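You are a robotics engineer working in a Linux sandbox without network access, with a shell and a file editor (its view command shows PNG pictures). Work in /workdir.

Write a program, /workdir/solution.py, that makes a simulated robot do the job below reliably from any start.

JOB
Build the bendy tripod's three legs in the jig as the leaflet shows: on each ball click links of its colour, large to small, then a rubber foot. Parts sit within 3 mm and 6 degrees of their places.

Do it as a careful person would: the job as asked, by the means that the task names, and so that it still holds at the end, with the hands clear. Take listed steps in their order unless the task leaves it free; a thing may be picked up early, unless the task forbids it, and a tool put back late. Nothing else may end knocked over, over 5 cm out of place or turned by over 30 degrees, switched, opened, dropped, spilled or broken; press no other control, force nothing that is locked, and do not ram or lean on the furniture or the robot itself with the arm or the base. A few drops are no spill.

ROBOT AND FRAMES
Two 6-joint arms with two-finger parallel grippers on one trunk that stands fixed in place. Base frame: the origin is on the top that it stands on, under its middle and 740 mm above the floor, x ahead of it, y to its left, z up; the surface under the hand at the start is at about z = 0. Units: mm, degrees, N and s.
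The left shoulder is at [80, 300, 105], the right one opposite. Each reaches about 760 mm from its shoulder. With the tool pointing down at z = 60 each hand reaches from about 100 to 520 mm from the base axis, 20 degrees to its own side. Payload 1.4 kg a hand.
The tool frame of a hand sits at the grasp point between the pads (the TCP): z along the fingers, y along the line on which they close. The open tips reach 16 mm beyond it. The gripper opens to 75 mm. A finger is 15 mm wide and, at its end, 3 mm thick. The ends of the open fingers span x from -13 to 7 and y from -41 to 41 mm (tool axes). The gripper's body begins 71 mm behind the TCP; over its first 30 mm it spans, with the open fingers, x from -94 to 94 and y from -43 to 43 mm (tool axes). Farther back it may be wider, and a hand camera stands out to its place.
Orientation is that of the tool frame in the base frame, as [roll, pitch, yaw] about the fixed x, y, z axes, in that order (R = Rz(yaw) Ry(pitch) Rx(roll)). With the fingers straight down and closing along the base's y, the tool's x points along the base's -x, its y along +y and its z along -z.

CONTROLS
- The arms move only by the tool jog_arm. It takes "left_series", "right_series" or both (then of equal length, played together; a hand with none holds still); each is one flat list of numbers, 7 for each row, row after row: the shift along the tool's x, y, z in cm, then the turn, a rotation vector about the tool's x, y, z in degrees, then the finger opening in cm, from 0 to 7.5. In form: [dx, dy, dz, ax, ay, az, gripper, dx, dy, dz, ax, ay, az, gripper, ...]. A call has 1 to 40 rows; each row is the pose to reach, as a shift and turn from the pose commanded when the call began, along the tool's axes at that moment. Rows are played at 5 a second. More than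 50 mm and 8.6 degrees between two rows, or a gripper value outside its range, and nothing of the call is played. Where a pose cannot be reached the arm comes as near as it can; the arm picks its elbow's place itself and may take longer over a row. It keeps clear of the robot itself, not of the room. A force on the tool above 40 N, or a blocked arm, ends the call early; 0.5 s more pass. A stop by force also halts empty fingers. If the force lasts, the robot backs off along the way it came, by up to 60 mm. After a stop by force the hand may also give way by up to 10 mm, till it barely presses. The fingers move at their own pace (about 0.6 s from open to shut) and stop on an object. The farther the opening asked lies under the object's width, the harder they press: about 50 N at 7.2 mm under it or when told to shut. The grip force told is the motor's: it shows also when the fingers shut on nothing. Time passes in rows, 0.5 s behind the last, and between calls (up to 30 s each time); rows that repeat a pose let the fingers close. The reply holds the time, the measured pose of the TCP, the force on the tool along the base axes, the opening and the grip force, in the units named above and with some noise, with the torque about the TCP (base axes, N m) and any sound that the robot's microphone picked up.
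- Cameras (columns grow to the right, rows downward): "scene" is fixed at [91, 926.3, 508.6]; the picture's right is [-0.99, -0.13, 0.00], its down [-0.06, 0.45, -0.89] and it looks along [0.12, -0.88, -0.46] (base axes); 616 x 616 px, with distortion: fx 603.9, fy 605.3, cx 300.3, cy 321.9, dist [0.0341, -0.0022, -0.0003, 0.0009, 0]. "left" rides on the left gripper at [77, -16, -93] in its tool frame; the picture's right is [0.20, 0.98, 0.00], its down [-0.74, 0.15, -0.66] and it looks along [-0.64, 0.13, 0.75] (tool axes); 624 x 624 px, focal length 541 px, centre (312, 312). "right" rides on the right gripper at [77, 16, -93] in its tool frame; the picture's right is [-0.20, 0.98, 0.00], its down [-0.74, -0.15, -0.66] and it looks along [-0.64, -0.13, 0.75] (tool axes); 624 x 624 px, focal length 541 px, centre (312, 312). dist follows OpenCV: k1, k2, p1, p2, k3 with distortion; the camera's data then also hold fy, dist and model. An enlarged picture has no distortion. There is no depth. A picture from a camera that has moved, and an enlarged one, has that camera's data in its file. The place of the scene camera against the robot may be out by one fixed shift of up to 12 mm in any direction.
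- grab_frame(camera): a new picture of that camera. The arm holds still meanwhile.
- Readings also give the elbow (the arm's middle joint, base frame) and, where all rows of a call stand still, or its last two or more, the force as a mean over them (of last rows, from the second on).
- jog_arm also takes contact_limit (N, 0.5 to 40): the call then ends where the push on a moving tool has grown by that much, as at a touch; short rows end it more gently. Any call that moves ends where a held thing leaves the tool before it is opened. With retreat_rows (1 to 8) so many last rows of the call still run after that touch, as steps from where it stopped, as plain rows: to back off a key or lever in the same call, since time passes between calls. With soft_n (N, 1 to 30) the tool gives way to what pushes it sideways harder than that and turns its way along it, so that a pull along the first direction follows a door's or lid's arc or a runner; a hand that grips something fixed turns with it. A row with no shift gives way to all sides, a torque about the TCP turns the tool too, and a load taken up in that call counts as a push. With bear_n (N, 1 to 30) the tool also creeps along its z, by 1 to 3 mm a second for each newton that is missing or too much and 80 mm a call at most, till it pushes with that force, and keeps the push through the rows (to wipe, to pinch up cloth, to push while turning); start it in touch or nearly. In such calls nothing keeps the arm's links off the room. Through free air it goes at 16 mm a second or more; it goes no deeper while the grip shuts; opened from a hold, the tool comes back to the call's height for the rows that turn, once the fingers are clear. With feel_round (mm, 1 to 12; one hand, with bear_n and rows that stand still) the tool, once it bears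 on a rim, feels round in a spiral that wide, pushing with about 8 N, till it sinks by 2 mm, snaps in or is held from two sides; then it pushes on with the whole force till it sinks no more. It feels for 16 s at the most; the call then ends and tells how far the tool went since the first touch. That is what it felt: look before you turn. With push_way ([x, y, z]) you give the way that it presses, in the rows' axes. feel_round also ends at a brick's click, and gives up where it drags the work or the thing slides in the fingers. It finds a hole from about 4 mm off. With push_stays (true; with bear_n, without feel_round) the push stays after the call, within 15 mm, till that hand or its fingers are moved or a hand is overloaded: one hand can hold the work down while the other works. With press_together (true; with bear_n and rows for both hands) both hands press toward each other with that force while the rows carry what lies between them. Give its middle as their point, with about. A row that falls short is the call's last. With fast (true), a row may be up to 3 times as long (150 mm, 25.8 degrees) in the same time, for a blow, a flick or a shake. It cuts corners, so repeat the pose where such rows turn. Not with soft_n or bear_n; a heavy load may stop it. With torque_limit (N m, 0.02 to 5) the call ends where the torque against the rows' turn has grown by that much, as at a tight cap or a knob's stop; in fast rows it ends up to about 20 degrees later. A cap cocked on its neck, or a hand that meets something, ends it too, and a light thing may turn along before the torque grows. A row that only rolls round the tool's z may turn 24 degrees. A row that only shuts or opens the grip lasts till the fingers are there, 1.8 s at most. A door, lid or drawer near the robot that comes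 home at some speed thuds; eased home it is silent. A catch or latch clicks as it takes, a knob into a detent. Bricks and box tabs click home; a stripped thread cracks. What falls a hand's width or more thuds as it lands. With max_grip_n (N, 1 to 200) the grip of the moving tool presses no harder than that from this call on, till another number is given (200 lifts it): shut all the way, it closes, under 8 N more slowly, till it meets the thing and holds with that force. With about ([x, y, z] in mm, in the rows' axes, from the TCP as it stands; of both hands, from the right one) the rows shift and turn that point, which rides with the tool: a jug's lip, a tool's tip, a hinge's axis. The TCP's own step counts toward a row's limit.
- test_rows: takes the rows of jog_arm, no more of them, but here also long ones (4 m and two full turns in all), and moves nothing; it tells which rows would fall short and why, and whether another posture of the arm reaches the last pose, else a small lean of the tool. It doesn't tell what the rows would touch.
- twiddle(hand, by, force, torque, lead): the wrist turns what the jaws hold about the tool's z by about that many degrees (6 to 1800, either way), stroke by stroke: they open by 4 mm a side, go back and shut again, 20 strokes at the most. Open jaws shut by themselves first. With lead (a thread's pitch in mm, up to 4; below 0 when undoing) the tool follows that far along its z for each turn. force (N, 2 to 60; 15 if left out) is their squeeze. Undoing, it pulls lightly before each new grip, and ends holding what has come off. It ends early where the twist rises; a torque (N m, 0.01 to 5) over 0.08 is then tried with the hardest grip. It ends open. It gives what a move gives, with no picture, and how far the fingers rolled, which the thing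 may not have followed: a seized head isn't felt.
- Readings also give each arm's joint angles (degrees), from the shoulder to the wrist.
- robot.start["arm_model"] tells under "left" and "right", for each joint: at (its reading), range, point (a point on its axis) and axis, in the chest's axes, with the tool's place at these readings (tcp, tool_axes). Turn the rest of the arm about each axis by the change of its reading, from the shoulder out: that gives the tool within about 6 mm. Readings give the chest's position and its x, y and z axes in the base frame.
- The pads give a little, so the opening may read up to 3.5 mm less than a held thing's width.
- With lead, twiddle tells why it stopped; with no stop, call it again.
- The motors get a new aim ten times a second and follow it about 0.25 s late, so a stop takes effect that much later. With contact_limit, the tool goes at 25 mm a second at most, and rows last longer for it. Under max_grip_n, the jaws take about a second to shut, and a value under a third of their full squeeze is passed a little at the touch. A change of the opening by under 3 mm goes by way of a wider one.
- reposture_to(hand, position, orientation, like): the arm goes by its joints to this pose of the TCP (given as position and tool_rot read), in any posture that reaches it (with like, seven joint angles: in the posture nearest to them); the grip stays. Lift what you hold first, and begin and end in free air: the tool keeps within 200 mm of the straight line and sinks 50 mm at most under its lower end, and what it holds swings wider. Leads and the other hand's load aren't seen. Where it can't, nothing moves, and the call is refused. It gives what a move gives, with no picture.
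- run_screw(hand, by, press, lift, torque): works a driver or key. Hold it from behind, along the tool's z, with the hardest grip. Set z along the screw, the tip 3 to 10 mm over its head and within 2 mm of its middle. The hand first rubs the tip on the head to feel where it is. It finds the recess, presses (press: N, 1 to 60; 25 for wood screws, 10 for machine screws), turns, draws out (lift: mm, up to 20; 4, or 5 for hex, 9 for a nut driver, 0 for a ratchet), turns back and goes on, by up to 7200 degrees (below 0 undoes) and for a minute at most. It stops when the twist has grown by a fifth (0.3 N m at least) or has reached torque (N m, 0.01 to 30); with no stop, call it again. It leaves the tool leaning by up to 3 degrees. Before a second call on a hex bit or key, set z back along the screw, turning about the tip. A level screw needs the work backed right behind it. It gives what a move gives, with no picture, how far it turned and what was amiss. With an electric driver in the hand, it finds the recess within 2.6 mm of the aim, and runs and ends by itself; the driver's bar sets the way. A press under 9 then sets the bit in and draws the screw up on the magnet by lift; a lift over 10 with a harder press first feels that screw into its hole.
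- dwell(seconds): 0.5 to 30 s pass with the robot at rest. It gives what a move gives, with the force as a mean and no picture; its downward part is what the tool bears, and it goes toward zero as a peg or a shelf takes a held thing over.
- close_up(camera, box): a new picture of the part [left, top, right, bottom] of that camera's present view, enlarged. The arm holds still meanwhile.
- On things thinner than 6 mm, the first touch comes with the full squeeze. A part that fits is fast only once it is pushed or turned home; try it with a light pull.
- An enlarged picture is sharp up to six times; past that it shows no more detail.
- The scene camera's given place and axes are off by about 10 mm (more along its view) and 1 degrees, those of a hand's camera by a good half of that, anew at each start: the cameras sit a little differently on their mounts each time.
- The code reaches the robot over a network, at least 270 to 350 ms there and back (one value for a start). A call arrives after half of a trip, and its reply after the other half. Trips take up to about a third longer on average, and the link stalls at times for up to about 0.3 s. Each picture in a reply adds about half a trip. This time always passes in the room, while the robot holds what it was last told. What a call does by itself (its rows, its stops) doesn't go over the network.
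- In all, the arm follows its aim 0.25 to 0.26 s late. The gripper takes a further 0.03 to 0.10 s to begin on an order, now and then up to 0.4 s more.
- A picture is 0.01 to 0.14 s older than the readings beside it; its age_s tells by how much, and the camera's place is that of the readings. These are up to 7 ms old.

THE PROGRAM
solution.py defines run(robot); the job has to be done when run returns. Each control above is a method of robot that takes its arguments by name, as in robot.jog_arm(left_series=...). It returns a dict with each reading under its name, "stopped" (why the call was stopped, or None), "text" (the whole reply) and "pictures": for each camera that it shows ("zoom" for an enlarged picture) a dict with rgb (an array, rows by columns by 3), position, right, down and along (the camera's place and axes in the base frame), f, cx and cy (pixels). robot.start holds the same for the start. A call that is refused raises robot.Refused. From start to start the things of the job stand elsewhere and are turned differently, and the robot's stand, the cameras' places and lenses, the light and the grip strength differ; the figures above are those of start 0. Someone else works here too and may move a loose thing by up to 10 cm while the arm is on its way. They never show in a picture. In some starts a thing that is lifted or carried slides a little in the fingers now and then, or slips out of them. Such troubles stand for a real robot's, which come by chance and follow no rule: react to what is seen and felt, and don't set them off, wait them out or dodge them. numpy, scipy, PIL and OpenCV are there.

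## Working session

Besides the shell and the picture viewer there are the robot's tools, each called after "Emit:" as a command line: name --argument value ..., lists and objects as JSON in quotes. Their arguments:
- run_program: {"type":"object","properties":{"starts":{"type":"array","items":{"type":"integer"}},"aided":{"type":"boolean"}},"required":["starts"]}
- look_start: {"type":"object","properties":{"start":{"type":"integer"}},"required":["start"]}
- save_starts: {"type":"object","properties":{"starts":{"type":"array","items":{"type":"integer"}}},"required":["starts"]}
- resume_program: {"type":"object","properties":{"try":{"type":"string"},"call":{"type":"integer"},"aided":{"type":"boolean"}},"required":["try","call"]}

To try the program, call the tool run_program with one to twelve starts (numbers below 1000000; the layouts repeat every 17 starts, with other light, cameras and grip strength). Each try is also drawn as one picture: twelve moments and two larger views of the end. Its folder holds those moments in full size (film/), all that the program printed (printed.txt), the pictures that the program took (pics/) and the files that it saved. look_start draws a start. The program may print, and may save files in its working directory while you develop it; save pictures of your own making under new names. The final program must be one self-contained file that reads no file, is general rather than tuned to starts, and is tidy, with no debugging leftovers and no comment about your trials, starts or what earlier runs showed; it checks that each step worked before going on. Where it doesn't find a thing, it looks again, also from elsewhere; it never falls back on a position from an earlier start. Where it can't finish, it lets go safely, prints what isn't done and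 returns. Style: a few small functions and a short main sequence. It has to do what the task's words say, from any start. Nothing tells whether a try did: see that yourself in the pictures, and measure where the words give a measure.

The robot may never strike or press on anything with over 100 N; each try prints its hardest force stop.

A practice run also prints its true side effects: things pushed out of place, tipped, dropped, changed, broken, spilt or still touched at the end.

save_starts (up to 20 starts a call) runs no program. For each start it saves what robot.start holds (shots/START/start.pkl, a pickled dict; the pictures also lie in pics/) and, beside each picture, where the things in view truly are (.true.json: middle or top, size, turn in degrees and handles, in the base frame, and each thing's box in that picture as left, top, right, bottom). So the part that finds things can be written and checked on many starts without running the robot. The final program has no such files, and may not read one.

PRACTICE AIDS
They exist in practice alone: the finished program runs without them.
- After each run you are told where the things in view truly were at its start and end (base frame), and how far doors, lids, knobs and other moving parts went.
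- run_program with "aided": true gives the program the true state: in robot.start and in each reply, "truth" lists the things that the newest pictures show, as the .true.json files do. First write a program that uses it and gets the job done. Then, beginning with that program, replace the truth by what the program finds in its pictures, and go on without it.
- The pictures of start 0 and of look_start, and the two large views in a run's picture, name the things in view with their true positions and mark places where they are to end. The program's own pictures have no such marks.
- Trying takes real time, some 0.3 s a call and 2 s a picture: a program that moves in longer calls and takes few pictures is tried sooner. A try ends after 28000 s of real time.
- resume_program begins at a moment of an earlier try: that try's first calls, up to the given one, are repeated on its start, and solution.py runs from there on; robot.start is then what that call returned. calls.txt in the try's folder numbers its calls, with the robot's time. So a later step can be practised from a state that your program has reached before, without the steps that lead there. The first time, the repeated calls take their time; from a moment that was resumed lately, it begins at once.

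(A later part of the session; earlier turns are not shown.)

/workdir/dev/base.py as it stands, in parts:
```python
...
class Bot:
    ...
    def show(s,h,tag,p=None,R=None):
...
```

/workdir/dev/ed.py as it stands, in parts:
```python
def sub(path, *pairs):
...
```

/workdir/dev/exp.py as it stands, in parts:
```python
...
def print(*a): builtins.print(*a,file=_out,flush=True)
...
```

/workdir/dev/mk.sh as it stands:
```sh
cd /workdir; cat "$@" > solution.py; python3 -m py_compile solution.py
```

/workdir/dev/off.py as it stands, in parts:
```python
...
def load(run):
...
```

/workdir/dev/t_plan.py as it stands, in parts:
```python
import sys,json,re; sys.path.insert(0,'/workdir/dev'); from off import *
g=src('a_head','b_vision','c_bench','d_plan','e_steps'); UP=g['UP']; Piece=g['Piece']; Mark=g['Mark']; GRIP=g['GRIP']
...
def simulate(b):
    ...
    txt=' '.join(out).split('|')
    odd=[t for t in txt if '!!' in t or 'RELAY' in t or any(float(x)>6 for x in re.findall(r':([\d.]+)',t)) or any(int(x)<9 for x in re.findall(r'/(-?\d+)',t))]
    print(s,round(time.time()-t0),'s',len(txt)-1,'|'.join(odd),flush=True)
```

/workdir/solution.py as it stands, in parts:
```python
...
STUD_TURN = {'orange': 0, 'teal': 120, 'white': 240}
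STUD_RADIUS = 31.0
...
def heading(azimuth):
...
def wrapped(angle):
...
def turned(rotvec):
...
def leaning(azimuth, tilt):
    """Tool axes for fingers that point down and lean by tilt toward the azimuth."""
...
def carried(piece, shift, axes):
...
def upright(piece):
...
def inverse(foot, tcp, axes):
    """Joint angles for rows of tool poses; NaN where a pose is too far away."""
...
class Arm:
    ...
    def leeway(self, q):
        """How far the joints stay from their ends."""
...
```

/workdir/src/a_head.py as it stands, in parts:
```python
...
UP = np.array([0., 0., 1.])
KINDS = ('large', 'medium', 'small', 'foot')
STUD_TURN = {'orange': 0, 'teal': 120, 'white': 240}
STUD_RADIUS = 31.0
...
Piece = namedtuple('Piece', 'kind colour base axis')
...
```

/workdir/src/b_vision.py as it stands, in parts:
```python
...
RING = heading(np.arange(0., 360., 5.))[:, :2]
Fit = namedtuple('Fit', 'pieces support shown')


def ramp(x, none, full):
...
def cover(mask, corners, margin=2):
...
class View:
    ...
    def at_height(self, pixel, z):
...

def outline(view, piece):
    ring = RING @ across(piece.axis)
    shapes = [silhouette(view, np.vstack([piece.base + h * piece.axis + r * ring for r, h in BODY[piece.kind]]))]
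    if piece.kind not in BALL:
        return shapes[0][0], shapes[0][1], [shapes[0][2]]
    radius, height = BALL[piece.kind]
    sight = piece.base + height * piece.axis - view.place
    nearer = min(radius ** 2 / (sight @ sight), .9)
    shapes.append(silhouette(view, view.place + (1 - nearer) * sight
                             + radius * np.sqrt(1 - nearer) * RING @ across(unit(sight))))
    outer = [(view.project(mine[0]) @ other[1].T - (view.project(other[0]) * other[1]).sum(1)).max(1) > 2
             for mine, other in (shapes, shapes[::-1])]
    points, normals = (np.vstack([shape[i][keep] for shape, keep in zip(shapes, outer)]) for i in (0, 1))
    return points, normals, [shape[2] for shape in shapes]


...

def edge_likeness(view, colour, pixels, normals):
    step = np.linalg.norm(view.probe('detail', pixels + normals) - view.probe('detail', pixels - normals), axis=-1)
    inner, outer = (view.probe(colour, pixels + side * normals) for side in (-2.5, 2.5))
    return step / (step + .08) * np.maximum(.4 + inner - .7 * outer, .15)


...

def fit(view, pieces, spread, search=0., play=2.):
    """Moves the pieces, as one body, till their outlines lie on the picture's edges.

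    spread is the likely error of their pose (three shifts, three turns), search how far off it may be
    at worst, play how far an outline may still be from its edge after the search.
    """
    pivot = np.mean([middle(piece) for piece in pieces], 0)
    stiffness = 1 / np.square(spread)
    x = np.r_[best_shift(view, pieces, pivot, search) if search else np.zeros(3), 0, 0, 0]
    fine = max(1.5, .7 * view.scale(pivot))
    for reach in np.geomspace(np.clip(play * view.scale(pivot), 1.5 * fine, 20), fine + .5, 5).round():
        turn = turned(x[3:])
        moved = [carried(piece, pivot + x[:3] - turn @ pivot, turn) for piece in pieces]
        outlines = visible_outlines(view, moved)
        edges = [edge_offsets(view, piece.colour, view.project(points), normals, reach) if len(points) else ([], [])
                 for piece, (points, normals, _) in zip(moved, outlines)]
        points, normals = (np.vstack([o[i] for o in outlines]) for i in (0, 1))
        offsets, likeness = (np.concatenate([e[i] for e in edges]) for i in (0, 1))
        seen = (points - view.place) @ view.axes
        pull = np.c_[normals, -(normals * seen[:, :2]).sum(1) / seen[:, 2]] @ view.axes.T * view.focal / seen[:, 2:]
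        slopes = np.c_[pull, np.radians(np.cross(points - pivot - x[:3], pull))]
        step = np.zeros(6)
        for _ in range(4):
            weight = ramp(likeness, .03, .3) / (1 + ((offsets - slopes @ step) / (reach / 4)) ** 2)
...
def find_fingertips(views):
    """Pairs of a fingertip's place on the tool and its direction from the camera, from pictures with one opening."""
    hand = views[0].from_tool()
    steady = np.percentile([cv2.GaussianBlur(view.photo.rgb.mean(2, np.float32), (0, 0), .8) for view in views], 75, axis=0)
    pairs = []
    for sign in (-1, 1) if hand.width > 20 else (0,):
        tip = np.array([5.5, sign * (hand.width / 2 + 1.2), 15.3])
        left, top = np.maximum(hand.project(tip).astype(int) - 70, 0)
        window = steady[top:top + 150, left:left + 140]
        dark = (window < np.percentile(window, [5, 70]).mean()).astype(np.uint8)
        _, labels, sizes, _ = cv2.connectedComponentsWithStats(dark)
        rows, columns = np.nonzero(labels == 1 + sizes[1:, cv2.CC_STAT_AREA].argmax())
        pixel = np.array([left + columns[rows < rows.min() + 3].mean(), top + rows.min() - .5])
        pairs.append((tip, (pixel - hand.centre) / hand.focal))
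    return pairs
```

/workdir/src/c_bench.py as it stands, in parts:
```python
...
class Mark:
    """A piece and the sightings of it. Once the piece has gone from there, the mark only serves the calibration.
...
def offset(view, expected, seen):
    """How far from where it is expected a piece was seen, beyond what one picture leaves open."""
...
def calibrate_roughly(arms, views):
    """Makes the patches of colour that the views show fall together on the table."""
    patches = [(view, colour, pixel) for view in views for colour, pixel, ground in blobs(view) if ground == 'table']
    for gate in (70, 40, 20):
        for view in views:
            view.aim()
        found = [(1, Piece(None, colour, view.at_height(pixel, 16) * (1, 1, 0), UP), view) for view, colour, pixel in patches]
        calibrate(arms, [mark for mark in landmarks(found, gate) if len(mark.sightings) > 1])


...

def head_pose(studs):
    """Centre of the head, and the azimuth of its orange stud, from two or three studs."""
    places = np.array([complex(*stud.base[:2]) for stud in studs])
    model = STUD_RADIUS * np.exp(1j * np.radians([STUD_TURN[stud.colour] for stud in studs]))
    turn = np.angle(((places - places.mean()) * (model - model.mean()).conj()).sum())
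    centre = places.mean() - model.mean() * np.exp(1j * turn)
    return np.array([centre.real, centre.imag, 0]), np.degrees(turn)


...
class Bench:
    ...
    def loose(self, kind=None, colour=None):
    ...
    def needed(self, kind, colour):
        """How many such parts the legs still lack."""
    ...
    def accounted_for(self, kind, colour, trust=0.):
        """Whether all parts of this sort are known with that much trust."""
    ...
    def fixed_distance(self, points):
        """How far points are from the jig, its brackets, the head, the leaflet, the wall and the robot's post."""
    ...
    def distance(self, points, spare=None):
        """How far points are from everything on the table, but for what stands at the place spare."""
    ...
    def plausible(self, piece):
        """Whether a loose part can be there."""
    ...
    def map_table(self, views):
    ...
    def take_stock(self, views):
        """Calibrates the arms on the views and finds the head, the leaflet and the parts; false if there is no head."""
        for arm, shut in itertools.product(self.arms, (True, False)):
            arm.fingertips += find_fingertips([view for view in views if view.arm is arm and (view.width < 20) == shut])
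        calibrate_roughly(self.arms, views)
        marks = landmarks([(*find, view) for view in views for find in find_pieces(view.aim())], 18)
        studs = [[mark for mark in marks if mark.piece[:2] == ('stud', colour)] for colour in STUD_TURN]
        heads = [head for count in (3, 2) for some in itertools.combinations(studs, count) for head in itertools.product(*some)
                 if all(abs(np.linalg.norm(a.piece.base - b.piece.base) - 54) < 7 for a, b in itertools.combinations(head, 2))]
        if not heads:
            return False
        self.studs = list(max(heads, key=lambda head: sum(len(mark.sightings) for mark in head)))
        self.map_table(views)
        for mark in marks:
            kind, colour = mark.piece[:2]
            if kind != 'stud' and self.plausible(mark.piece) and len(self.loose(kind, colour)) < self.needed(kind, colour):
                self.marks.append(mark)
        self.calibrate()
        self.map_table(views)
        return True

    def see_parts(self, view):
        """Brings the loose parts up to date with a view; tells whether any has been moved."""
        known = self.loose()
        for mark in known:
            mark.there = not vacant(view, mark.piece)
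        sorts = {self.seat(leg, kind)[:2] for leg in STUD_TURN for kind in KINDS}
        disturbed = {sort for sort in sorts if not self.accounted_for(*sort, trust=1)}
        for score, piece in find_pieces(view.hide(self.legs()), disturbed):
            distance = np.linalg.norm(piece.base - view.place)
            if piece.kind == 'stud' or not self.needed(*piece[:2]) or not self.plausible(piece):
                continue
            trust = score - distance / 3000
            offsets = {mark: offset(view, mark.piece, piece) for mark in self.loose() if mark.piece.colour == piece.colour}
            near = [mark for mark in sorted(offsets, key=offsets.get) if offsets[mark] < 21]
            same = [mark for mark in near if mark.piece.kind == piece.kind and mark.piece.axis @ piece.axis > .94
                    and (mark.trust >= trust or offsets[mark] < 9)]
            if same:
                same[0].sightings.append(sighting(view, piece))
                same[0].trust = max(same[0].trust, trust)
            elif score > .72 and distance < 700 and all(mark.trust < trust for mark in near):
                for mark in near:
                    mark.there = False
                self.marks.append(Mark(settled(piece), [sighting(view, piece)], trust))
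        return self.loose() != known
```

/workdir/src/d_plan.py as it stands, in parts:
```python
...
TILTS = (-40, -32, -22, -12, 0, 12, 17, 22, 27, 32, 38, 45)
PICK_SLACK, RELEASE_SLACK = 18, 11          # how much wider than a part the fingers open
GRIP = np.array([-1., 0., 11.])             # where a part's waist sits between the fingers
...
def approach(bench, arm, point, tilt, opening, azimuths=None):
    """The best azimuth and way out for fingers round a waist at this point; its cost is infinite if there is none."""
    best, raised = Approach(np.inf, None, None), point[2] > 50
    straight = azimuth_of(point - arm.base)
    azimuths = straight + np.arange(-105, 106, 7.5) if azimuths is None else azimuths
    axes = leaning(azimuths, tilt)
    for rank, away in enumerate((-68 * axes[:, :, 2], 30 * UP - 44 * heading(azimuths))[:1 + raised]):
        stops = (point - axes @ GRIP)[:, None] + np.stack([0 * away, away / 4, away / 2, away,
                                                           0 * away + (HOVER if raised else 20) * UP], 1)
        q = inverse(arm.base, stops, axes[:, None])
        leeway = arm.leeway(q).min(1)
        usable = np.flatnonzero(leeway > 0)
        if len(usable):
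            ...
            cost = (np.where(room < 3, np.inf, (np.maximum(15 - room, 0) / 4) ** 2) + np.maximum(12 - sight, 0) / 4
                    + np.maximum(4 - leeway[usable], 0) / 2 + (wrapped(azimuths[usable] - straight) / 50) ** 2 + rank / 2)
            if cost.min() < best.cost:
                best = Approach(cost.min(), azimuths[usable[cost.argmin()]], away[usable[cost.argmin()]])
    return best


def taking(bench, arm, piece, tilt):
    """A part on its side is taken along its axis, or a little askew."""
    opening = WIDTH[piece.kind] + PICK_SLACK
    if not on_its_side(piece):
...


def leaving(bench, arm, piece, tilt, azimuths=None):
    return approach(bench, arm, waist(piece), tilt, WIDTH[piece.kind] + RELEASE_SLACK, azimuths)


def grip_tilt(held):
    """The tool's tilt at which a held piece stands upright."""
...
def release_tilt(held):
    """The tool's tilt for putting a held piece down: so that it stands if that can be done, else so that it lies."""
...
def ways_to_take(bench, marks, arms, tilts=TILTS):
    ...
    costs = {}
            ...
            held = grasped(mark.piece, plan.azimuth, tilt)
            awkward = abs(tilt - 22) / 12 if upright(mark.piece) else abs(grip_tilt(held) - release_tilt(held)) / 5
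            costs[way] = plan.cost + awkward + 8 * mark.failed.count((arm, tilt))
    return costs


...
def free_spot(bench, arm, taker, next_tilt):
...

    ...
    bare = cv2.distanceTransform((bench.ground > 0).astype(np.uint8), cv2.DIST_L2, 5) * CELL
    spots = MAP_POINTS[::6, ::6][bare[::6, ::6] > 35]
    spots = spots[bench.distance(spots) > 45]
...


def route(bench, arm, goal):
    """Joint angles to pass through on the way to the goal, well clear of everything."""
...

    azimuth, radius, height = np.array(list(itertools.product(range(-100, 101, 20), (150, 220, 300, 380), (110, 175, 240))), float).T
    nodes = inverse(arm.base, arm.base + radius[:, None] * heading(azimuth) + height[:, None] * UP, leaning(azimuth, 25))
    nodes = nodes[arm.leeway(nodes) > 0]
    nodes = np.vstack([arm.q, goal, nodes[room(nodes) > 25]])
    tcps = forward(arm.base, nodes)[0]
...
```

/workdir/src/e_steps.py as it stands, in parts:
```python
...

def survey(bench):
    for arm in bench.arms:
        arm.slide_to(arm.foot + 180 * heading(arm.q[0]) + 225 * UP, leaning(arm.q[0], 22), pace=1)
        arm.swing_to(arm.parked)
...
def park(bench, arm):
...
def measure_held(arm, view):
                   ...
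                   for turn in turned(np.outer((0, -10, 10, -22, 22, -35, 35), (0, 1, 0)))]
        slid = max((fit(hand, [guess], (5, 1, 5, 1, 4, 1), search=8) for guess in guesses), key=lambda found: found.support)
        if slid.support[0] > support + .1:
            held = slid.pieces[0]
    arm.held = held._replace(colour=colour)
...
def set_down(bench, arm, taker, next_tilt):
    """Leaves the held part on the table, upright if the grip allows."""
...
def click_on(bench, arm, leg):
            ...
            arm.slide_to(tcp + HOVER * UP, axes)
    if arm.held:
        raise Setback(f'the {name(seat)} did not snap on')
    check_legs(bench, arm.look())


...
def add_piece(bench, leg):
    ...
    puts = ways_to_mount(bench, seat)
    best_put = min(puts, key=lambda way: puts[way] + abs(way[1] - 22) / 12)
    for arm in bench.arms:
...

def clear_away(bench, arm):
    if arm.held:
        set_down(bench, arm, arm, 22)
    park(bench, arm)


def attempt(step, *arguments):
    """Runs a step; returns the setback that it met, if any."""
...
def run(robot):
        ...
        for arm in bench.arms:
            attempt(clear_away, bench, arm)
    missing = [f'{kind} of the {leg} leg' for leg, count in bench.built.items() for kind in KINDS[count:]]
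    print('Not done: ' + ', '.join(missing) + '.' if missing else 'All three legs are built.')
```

```bash
cd /workdir && export OMP_NUM_THREADS=1 && cat > dev/layouts.py <<'E'
import json,glob,pickle,numpy as np,cv2
def layouts():
    out={}
    for d in glob.glob('/workdir/shots/*'):
        s=int(d.split('/')[-1]); 
        for f in glob.glob(d+'/pics/*.true.json'):
            for t in json.load(open(f))['things']:
                if t['name'].split()[-1] in('link','foot','head','leaflet'): out.setdefault(s%17,{})[t['name'],tuple(t['centre'])]=t
    return out
if __name__=='__main__':
    L=layouts(); im=np.full((800,1400,3),255,np.uint8); P=lambda c:(int(700-c[1]),int(750-c[0]))
    for s in sorted(L):
        T=list(L[s].values()); h=[t for t in T if 'head' in t['name']]; l=[t for t in T if 'leaf' in t['name']]
        parts=np.array([t['centre'][:2] for t in T if t['name'].split()[-1] in('link','foot')])
        D=np.linalg.norm(parts-parts[:,None],axis=2)+np.eye(len(parts))*999
        print(s,len(parts),[(t['centre'][:2],t['yaw']) for t in h+l],'minpair',D.min().round(),'to head',h and np.linalg.norm(parts-h[0]['centre'][:2],axis=1).min().round(), 'max', h and np.linalg.norm(parts-h[0]['centre'][:2],axis=1).max().round(),'r',np.linalg.norm(parts,axis=1).min().round(),np.linalg.norm(parts,axis=1).max().round())
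        for p in parts: cv2.circle(im,P(p),5,(0,0,255) if h and abs(h[0]['yaw']+90)>5 else (0,0,0),-1)
        for t in h: cv2.circle(im,P(t['centre']),20,(255,0,0),2)
        for t in l:
            a=np.radians(t['yaw']); u=np.array([np.cos(a),np.sin(a)]); n=np.array([-u[1],u[0]]); c=np.array(t['centre'][:2])-96.5*n
            cv2.line(im,P(c-210*u),P(c+210*u),(0,160,0),1)
    for y in(-300,0,300): cv2.circle(im,P((60*(y!=0),y)),55,(128,128,128),2)
    cv2.imwrite('/workdir/pics/a.png',im)
E
python3 dev/layouts.py
```

```text
0 10 [([279.0, 180.0], -90.0), ([581.0, 99.0], -93.0)] minpair 81.0 to head 102.0 max 380.0 r 187.0 626.0
1 12 [([279.0, -20.0], -90.0), ([557.0, -29.0], -88.0)] minpair 66.0 to head 103.0 max 384.0 r 121.0 435.0
2 12 [([279.0, -20.0], -90.0), ([554.0, 102.0], -84.0)] minpair 84.0 to head 95.0 max 389.0 r 180.0 507.0
3 11 [([229.0, 130.0], -90.0), ([538.0, 216.0], -85.0)] minpair 60.0 to head 113.0 max 337.0 r 125.0 504.0
4 12 [([279.0, 80.0], -90.0), ([591.0, 178.0], -88.0)] minpair 62.0 to head 97.0 max 399.0 r 196.0 573.0
5 12 [([279.0, -20.0], -90.0), ([591.0, -27.0], -85.0)] minpair 66.0 to head 105.0 max 423.0 r 124.0 513.0
6 10 [([279.0, 30.0], -90.0), ([571.0, 105.0], -92.0)] minpair 69.0 to head 106.0 max 362.0 r 119.0 542.0
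7 11 [([279.0, -20.0], -90.0), ([572.0, 80.0], -89.0)] minpair 63.0 to head 85.0 max 363.0 r 178.0 568.0
8 11 [([279.0, -20.0], -90.0), ([564.0, -1.0], -83.0)] minpair 71.0 to head 110.0 max 371.0 r 195.0 579.0
9 9 [([229.0, 130.0], -90.0), ([538.0, 171.0], -92.0)] minpair 79.0 to head 89.0 max 325.0 r 170.0 443.0
10 11 [([279.0, -20.0], -90.0), ([586.0, 113.0], -90.0)] minpair 54.0 to head 140.0 max 400.0 r 237.0 543.0
11 10 [([279.0, 80.0], -90.0), ([564.0, 36.0], -93.0)] minpair 61.0 to head 96.0 max 424.0 r 195.0 604.0
12 11 [([279.0, 80.0], -90.0), ([565.0, 159.0], -88.0)] minpair 65.0 to head 91.0 max 404.0 r 202.0 550.0
13 12 [([279.0, 80.0], -90.0), ([588.0, 83.0], -86.0)] minpair 56.0 to head 106.0 max 432.0 r 140.0 558.0
14 11 [([279.0, 130.0], -90.0), ([588.0, 197.0], -94.0)] minpair 50.0 to head 127.0 max 402.0 r 139.0 607.0
15 12 [([325.0, 142.0], -135.0), ([497.0, -102.0], -136.0)] minpair 53.0 to head 110.0 max 338.0 r 96.0 647.0
16 12 [([279.0, 80.0], -90.0), ([583.0, -7.0], -87.0)] minpair 89.0 to head 109.0 max 352.0 r 190.0 621.0
```

View /workdir/pics/a.png

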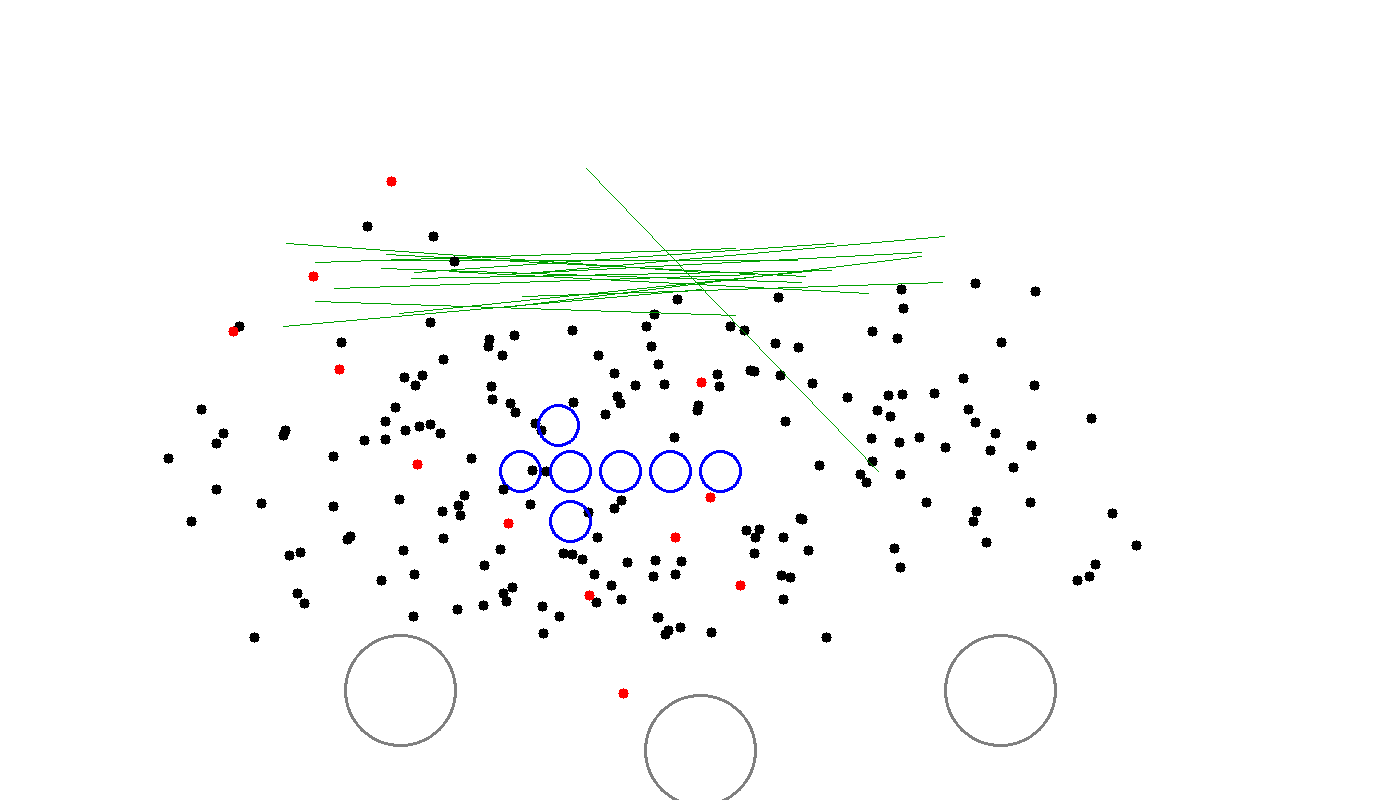

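```bash
cd /workdir && export OMP_NUM_THREADS=1 && cat > dev/t_rand.py <<'E'
import sys; sys.path.insert(0,'/workdir/dev'); from t_plan import *
H=g['heading']
def rworld(n):
    rng=np.random.default_rng(n); st=pickle.load(open(f'shots/{n%17}/start.pkl','rb')); b=g['Bench'](types.SimpleNamespace(start=st))
    if n%4==3:
        s=rng.choice([-1,1]); turn=-45.*s; c=np.array([325.,142.*s,0])+rng.integers(-1,2)*50*H(turn+90)-rng.integers(0,2)*50*H(turn)
    else: turn=0.; c=np.array([rng.choice([229.,279,279,329]),rng.choice(np.arange(-170,231,50.)),0])
    b.studs=[Mark(Piece('stud',k,c+31*H(turn+a),UP),[]) for k,a in g['STUD_TURN'].items()]
    lean=turn+rng.uniform(-7,7); b.leaflet=c+rng.uniform(275,312)*H(turn)+rng.uniform(-135,135)*H(turn+90)-96.5*H(lean),lean
    nn=H(turn); b.wall=nn,c@nn+420
    sorts=[(k,col) for k in g['KINDS'][:3] for col in g['STUD_TURN']]+[('foot','black')]*3
    for k,col in sorts:
        while True:
            p=c+rng.uniform(-170,250)*H(turn)+rng.uniform(-430,430)*H(turn+90)
            r=[np.linalg.norm(p-a.foot) for a in b.arms]
            behind=(p-b.leaflet[0])@H(lean); along=abs((p-b.leaflet[0])@H(lean+90))
            if b.fixed_distance(p)>32 and (behind<-35 or along>245) and min(r)>115 and min(r)<520 and p[0]>50 and all(np.linalg.norm(p-m.piece.base)>50 for m in b.marks): break
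        b.marks.append(Mark(Piece(k,col,p,UP),[]))
    P=g['MAP_POINTS']; u=(P-c)@H(turn); v=(P-c)@H(turn+90); b.ground=np.where((b.distance(P)>0)&(abs(v)<560)&(u>-190)&(u<370),1,-1)
    return b,c,turn
if __name__=='__main__':
  for s in range(*map(int,sys.argv[1:])):
    b,c,turn=rworld(s); t0=time.time(); out=simulate(b)
    try: g['build'](b)
    except Exception as e: out.append('!!EXC '+repr(e))
    txt=' '.join(out).split('|')
    odd=[t for t in txt if '!!' in t or any(float(x)>9 for x in re.findall(r':([\d.]+)',t)) or any(int(x)<5 for x in re.findall(r'/(-?\d+)',t))]
    print(s,c[:2],turn,'OK' if min(b.built.values())==4 else 'BAD '+str([(m.piece[:2],m.piece.base[:2]) for m in b.loose()][:3]),round(time.time()-t0),'s',len(txt)-1,'|'.join(odd)[:300],flush=True)
E
(python3 dev/t_rand.py 0 48 2 > /tmp/r0.txt 2>&1 &) ; (python3 dev/t_rand.py 1 48 2 > /tmp/r1.txt 2>&1 &) ; sleep 570; cat /tmp/r0.txt /tmp/r1.txt
```

```text
0 [329.  80.] 0.0 OK 63 s 12 
2 [329. -70.] 0.0 OK 58 s 12 
4 [279. 230.] 0.0 OK 53 s 12 
6 [279.  30.] 0.0 OK 74 s 12 
8 [279. -70.] 0.0 OK 73 s 12 
10 [329. 230.] 0.0 OK 56 s 12 
12 [279. -70.] 0.0 OK 70 s 12 
14 [229. 180.] 0.0 OK 66 s 12 
1 [279.  30.] 0.0 OK 73 s 12 
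3 [289.6 106.6] -45.0 OK 60 s 12 
5 [279. 180.] 0.0 OK 67 s 13 
7 [289.6 177.4] -45.0 OK 61 s 12 
9 [279. 180.] 0.0 OK 52 s 12 
11 [ 325.  -212.7] 45.0 OK 64 s 12 
13 [329. 180.] 0.0 OK 72 s 14 
15 [325.  212.7] -45.0 OK 58 s 12 
```

```bash
cd /workdir && awk 'length>120{print FILENAME":"FNR": "length}' src/*.py; sleep 560; cat /tmp/r0.txt /tmp/r1.txt | sort -n | tail -n +17
```

```text
src/b_vision.py:220: 133
src/b_vision.py:289: 124
src/c_bench.py:99: 126
src/c_bench.py:243: 127
src/c_bench.py:244: 127
src/c_bench.py:251: 123
src/c_bench.py:269: 123
src/d_plan.py:74: 122
src/d_plan.py:179: 133
src/d_plan.py:180: 121
src/e_steps.py:82: 124
16 [279.  80.] 0.0 OK 70 s 12 
17 [279. 180.] 0.0 OK 70 s 12 
18 [329. -20.] 0.0 OK 64 s 12 
19 [325. 142.] -45.0 OK 63 s 13 
20 [329. -70.] 0.0 OK 61 s 12 
21 [279. 180.] 0.0 OK 61 s 12 
22 [329. -20.] 0.0 OK 71 s 12 
23 [ 289.6 -106.6] 45.0 OK 76 s 12 
24 [279. -70.] 0.0 OK 92 s 13 
25 [ 279. -120.] 0.0 OK 77 s 12 
26 [329.  30.] 0.0 OK 78 s 12 
27 [ 289.6 -106.6] 45.0 OK 81 s 12 
28 [279. 180.] 0.0 OK 68 s 13 
29 [ 329. -170.] 0.0 OK 61 s 12 
30 [229. -70.] 0.0 OK 73 s 12 
31 [360.4 177.4] -45.0 OK 59 s 12 
33 [329. -20.] 0.0 OK 62 s 12 
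```

```bash
sleep 480; cat /tmp/r0.txt /tmp/r1.txt | sort -n | tail -n +33
```

```text
32 [ 329. -120.] 0.0 OK 58 s 12 
33 [329. -20.] 0.0 OK 62 s 12 
34 [ 229. -170.] 0.0 OK 62 s 12 
35 [ 289.6 -177.4] 45.0 OK 56 s 12 
36 [ 279. -120.] 0.0 OK 67 s 12 
37 [229. 130.] 0.0 OK 69 s 12 
38 [229.  30.] 0.0 OK 77 s 12 
39 [325. 142.] -45.0 OK 67 s 12 
40 [279. 130.] 0.0 OK 77 s 12 
41 [279. 230.] 0.0 OK 63 s 12 
42 [229. 130.] 0.0 OK 79 s 12 
43 [325. 142.] -45.0 OK 73 s 12 
44 [ 279. -120.] 0.0 OK 68 s 12 
45 [329.  80.] 0.0 OK 63 s 12 
```

```bash
cd /workdir && cp -r src /tmp/src_before_tidy && cat dev/ed.py && cat > /tmp/e.py <<'E'
import sys; sys.path.insert(0,'/workdir/dev'); from ed import sub
sub('src/b_vision.py',
'''    turn = turned(x[3:])
    return Fit([carried(piece, pivot + x[:3] - turn @ pivot, turn) for piece in pieces],
               [(ramp(np.array(good), .05, .2) * ramp(np.abs(off), fine, fine / 2)).sum() / max(len(off), 1) for off, good in edges],
               [o[2] for o in outlines])
''','''    support = [(ramp(np.array(good), .05, .2) * ramp(np.abs(off), fine, fine / 2)).sum() / max(len(off), 1)
               for off, good in edges]
    return Fit(displaced(pieces, pivot, x), support, [shown for _, _, shown in outlines])
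''',
'''        turn = turned(x[3:])
        moved = [carried(piece, pivot + x[:3] - turn @ pivot, turn) for piece in pieces]
''','''        moved = displaced(pieces, pivot, x)
''',
'''def fit(view, pieces, spread''','''def displaced(pieces, pivot, motion):
    """The pieces after a shift and a turn about the pivot."""
    turn = turned(motion[3:])
    return [carried(piece, pivot + motion[:3] - turn @ pivot, turn) for piece in pieces]


def fit(view, pieces, spread''',
'''    steady = np.percentile([cv2.GaussianBlur(view.photo.rgb.mean(2, np.float32), (0, 0), .8) for view in views], 75, axis=0)
    pairs = []
''','''    greys = [cv2.GaussianBlur(view.photo.rgb.mean(2, np.float32), (0, 0), .8) for view in views]
    steady, pairs = np.percentile(greys, 75, axis=0), []
''',
'''def outline(view, piece):
''','''def outline(view, piece):
    """Points and normals on the edge of a piece's picture, and the polygons that its body and its ball cover."""
''',
'''def edge_likeness(view, colour, pixels, normals):
''','''def edge_likeness(view, colour, pixels, normals):
    """How much each pixel looks like an edge with this colour on its inner side."""
''',
'''Fit = namedtuple('Fit', 'pieces support shown')
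''','''# For each piece: its fitted pose, the share of its visible outline that lies on edges, the share that is visible.
Fit = namedtuple('Fit', 'pieces support shown')
''')
sub('src/c_bench.py',
'''        found = [(1, Piece(None, colour, view.at_height(pixel, 16) * (1, 1, 0), UP), view) for view, colour, pixel in patches]
''','''        found = [(1, Piece(None, colour, view.at_height(pixel, 16) * (1, 1, 0), UP), view)
                 for view, colour, pixel in patches]
''',
'''        studs = [[mark for mark in marks if mark.piece[:2] == ('stud', colour)] for colour in STUD_TURN]
        heads = [head for count in (3, 2) for some in itertools.combinations(studs, count) for head in itertools.product(*some)
                 if all(abs(np.linalg.norm(a.piece.base - b.piece.base) - 54) < 7 for a, b in itertools.combinations(head, 2))]
        if not heads:
            return False
        self.studs = list(max(heads, key=lambda head: sum(len(mark.sightings) for mark in head)))
        self.map_table(views)
        for mark in marks:
            kind, colour = mark.piece[:2]
            if kind != 'stud' and self.plausible(mark.piece) and len(self.loose(kind, colour)) < self.needed(kind, colour):
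                self.marks.append(mark)
''','''        self.studs = find_studs(marks)
        if not self.studs:
            return False
        self.map_table(views)
        for mark in marks:
            if mark.piece.kind != 'stud' and self.plausible(mark.piece) and not self.accounted_for(*mark.piece[:2]):
                self.marks.append(mark)
''',
'''def head_pose(studs):''','''def find_studs(marks):
    """The two or three best seen studs of different colours that stand as far apart as those on the head."""
    studs = [[mark for mark in marks if mark.piece[:2] == ('stud', colour)] for colour in STUD_TURN]
    heads = [list(head) for count in (3, 2) for some in itertools.combinations(studs, count)
             for head in itertools.product(*some)
             if all(abs(np.linalg.norm(a.piece.base - b.piece.base) - STUD_RADIUS * np.sqrt(3)) < 7
                    for a, b in itertools.combinations(head, 2))]
    return max(heads, key=lambda head: sum(len(mark.sightings) for mark in head), default=[])


def head_pose(studs):''',
'''            offsets = {mark: offset(view, mark.piece, piece) for mark in self.loose() if mark.piece.colour == piece.colour}
''','''            offsets = {mark: offset(view, mark.piece, piece) for mark in self.loose()
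                       if mark.piece.colour == piece.colour}
''')
sub('src/d_plan.py',
'''                    + np.maximum(4 - leeway[usable], 0) / 2 + (wrapped(azimuths[usable] - straight) / 50) ** 2 + rank / 2)
''','''                    + np.maximum(4 - leeway[usable], 0) / 2
                    + (wrapped(azimuths[usable] - straight) / 50) ** 2 + rank / 2)
''',
'''    azimuth, radius, height = np.array(list(itertools.product(range(-100, 101, 20), (150, 220, 300, 380), (110, 175, 240))), float).T
    nodes = inverse(arm.base, arm.base + radius[:, None] * heading(azimuth) + height[:, None] * UP, leaning(azimuth, 25))
    nodes = nodes[arm.leeway(nodes) > 0]
    nodes = np.vstack''','''    nodes = waypoints(arm)
    nodes = np.vstack''',
'''def route(bench, arm, goal):''','''def waypoints(arm):
    """Joint angles for a grid of places over the table that the arm reaches."""
    grid = itertools.product(range(-100, 101, 20), (150, 220, 300, 380), (110, 175, 240))
    azimuth, radius, height = np.array(list(grid), float).T
    q = inverse(arm.base, arm.base + radius[:, None] * heading(azimuth) + height[:, None] * UP, leaning(azimuth, 25))
    return q[arm.leeway(q) > 0]


def route(bench, arm, goal):''',
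'''def leaving(bench, arm, piece, tilt, azimuths=None):
''','''def leaving(bench, arm, piece, tilt, azimuths=None):
    """The approach for letting go of a piece where it is to stay."""
''',
'''    """A part on its side is taken along its axis, or a little askew."""''','''    """The approach for taking a part; one on its side is taken along its axis, or a little askew."""''')
sub('src/e_steps.py',
'''        slid = max((fit(hand, [guess], (5, 1, 5, 1, 4, 1), search=8) for guess in guesses), key=lambda found: found.support)
''','''        slid = max((fit(hand, [guess], (5, 1, 5, 1, 4, 1), search=8) for guess in guesses),
                   key=lambda found: found.support)
''',
'''def clear_away(bench, arm):
    if arm.held:
        set_down(bench, arm, arm, 22)
    park(bench, arm)


''','',
'''            attempt(clear_away, bench, arm)
''','''            if arm.held:
                attempt(set_down, bench, arm, arm, BEST_TILT)
            attempt(park, bench, arm)
''',
'''puts[way] + abs(way[1] - 22) / 12''','''puts[way] + abs(way[1] - BEST_TILT) / 12''',
'''def survey(bench):
''','''def survey(bench):
    """Raises both arms and looks the table over; from other places again if the head does not show."""
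''')
sub('src/d_plan.py',
'''            awkward = abs(tilt - 22) / 12 if upright(mark.piece) else abs(grip_tilt(held) - release_tilt(held)) / 5
''','''            awkward = (abs(tilt - BEST_TILT) / 12 if upright(mark.piece)
                       else abs(grip_tilt(held) - release_tilt(held)) / 5)
''',
'''PICK_SLACK, RELEASE_SLACK =''','''BEST_TILT = 22                              # lean of the fingers that reaches both the table and the legs well
PICK_SLACK, RELEASE_SLACK =''')
E
python3 /tmp/e.py && awk 'length>120{print FILENAME":"FNR": "length}' src/*.py; sh dev/mk.sh src/[a-z]_*.py; python3 -m pyflakes solution.py; python3 -m pycodestyle --max-line-length=120 solution.py | head -20; grep -n -B3 '^# ------' solution.py; tail -2 /tmp/r0.txt /tmp/r1.txt
```

```text
def sub(path, *pairs):
    s=open('/workdir/'+path).read()
    for a,b in zip(pairs[::2],pairs[1::2]):
        assert a in s, a
        s=s.replace(a,b)
    open('/workdir/'+path,'w').write(s)
def between(path,a,b,new):
    s=open('/workdir/'+path).read(); i=s.index(a); j=s.index(b,i) if b else len(s); open('/workdir/'+path,'w').write(s[:i]+new+s[j:])
44-    """A setback that another go would meet again."""
45-
46-
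47:# ---------------------------------------------------------------- geometry
--
126-    return 'rubber foot' if piece.kind == 'foot' else f'{piece.kind} {piece.colour} link'
127-
128-
129:# ---------------------------------------------------------------- the arms
--
329-        self.play(np.zeros((2, 6)))
330-
331-
332:# ---------------------------------------------------------------- seeing
--
638-    return pairs
639-
640-
641:# ---------------------------------------------------------------- what stands on the table
--
926-                    mark.there = False
927-                self.marks.append(Mark(settled(piece), [sighting(view, piece)], trust))
928-        return self.loose() != known
929:# ---------------------------------------------------------------- planning
--
1137-        known |= unknown
1138-
1139-
1140:# ---------------------------------------------------------------- the steps
python3.13: No module named pyflakes
python3.13: No module named pycodestyle
tail: option used in invalid context -- 2
```

```bash
cd /workdir && printf '\n\n' >> src/c_bench.py && sh dev/mk.sh src/[a-z]_*.py && python3 - <<'E'
import ast,re,collections
s=open('/workdir/solution.py').read(); t=ast.parse(s)
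words=collections.Counter(re.findall(r'[A-Za-z_]\w*',s))
names=[n.name for n in ast.walk(t) if isinstance(n,(ast.FunctionDef,ast.ClassDef))]+[x.id for n in t.body if isinstance(n,ast.Assign) for x in ast.walk(n) if isinstance(x,ast.Name) and isinstance(x.ctx,ast.Store)]
print('unused',[n for n in names if words[n]<2])
for f in ast.walk(t):
    if isinstance(f,ast.FunctionDef):
        st={x.id for x in ast.walk(f) if isinstance(x,ast.Name) and isinstance(x.ctx,ast.Store)}|{a.arg for a in f.args.args}
        ld={x.id for x in ast.walk(f) if isinstance(x,ast.Name) and isinstance(x.ctx,ast.Load)}
        if st-ld-{'_','self'}: print(f.name,st-ld)
print(sorted(((f.end_lineno-f.lineno+1,f.name) for f in ast.walk(t) if isinstance(f,ast.FunctionDef)),reverse=True)[:10])
print(len(s.splitlines()), [l for l in s.splitlines() if l!=l.rstrip()], re.findall(r'open\(|truth|pickle|aided',s))
E
grep -n '#' solution.py | grep -v -- '-----'; cat /tmp/r0.txt /tmp/r1.txt | sort -n | tail -2; cat dev/t_stock.py
```

```text
unused ['run']
[(34, 'pick'), (29, 'fit'), (29, 'calibrate'), (26, 'free_spot'), (26, 'add_piece'), (25, 'see_parts'), (24, 'route'), (23, 'click_on'), (22, 'blobs'), (22, 'approach')]
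1429 [] []
26:# Every piece is round: (radius, height) of its body's corners, and of the ball on top.
133:# Outline of a finger: tool z, x of its back edge, thickness. Its front edge lies at x = 6.
136:# An arm's errors: joint zeros, sag, the camera's shift and turn on its mount, the TCP's shift at the start.
282:                self.jog(np.outer((-3, -6), np.r_[UP, 0, 0, 0]))  # the robot cuts the first move after a loss short
335:# For each piece: its fitted pose, the share of its visible outline that lies on edges, the share that is visible.
644:# Each piece as upright posts that enclose it: height of the top, radius.
935:BEST_TILT = 22                              # lean of the fingers that reaches both the table and the legs well
936:PICK_SLACK, RELEASE_SLACK = 18, 11          # how much wider than a part the fingers open
937:GRIP = np.array([-1., 0., 11.])             # where a part's waist sits between the fingers
938:HOVER = 32                                  # height over its seat at which a part is lined up
939:SELF_RIGHTING = 24                          # a part let go with less lean than this falls onto its base
1144:GOES = 12  # at each piece
1145:# Postures of the left arm in which its camera looks down from high up: opening, base joint angles, other joints.
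45 [329.  80.] 0.0 OK 63 s 12 
46 [279. 230.] 0.0 OK 69 s 12 
import sys; sys.path.insert(0,'/workdir/dev'); from off import *
g=src('a_head','b_vision','c_bench')
for run in sys.argv[1:]:
    L,_=load(run); n=[i for i,x in enumerate(L) if x[0]=='grab_frame'][25]+1; T=truth(L,n); t0=time.time(); arms,V=views(g,L,n)
    b=g['Bench'](types.SimpleNamespace(start=L[0][2])); b.arms=arms; b.take_stock(V); out=[]
    for m in b.marks:
        p=m.piece; c=[np.array(t['centre'][:2]) for t in T if t['name']==g['name'](p)]
        out.append(f"{p.kind[0]}{p.colour[0]}{len(m.sightings)}:{min(np.linalg.norm(p.base[:2]-x) for x in c) if c else -1:.0f}")
    h=[t for t in T if 'head' in t['name']]; l=[t for t in T if 'leaf' in t['name']]
    print(run,round(time.time()-t0),'s',len(b.marks),' '.join(out))
    if h and l: print('   head',b.head[0][:2]-h[0]['centre'][:2],round(b.head[1]-h[0]['yaw']-90,1),[len(m.sightings) for m in b.studs],'leaf',(b.leaflet[0]-np.array(l[0]['centre'])+96.5*g['heading'](l[0]['yaw']+90))[:2],b.leaflet[1]-l[0]['yaw']-90)
print('mem',__import__('resource').getrusage(0).ru_maxrss//1024)
```

```bash
cd /workdir && python3 - <<'E'
import sys; sys.path.insert(0,'/workdir/dev'); from ed import sub
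sub('src/e_steps.py','GOES = 12  # at each piece\n','GOES = 12  # the most goes that one piece is given\n')
E
sh dev/mk.sh src/[a-z]_*.py && cp solution.py /tmp/final1.py && tail -32 solution.py; pgrep -fa t_rand
```

```text
    """Builds level by level, as the leaflet does, and the legs farthest from the arms first."""
    order = sorted(STUD_TURN, key=lambda leg: -min(np.linalg.norm(bench.seat(leg, 'stud').base - arm.base)
                                                   for arm in bench.arms))
    goes = Counter()
    while todo := [leg for leg in order if bench.built[leg] < len(KINDS) and goes[leg, bench.built[leg]] < GOES]:
        if sum(arm.stops for arm in bench.arms) > 2:
            raise Setback('the arms keep running into something')
        leg = min(todo, key=bench.built.get)
        level = bench.built[leg]
        setback = attempt(add_piece, bench, leg)
        goes[leg, level] += GOES if isinstance(setback, DeadEnd) else 1


def attempt(step, *arguments):
    """Runs a step; returns the setback that it met, if any."""
    try:
        step(*arguments)
    except Setback as setback:
        print(f'Setback: {setback}.')
        return setback


def run(robot):
    bench = Bench(robot)
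    if attempt(survey, bench) is None:
        attempt(build, bench)
        for arm in bench.arms:
            if arm.held:
                attempt(set_down, bench, arm, arm, BEST_TILT)
            attempt(park, bench, arm)
    missing = [f'{kind} of the {leg} leg' for leg, count in bench.built.items() for kind in KINDS[count:]]
    print('Not done: ' + ', '.join(missing) + '.' if missing else 'All three legs are built.')
```

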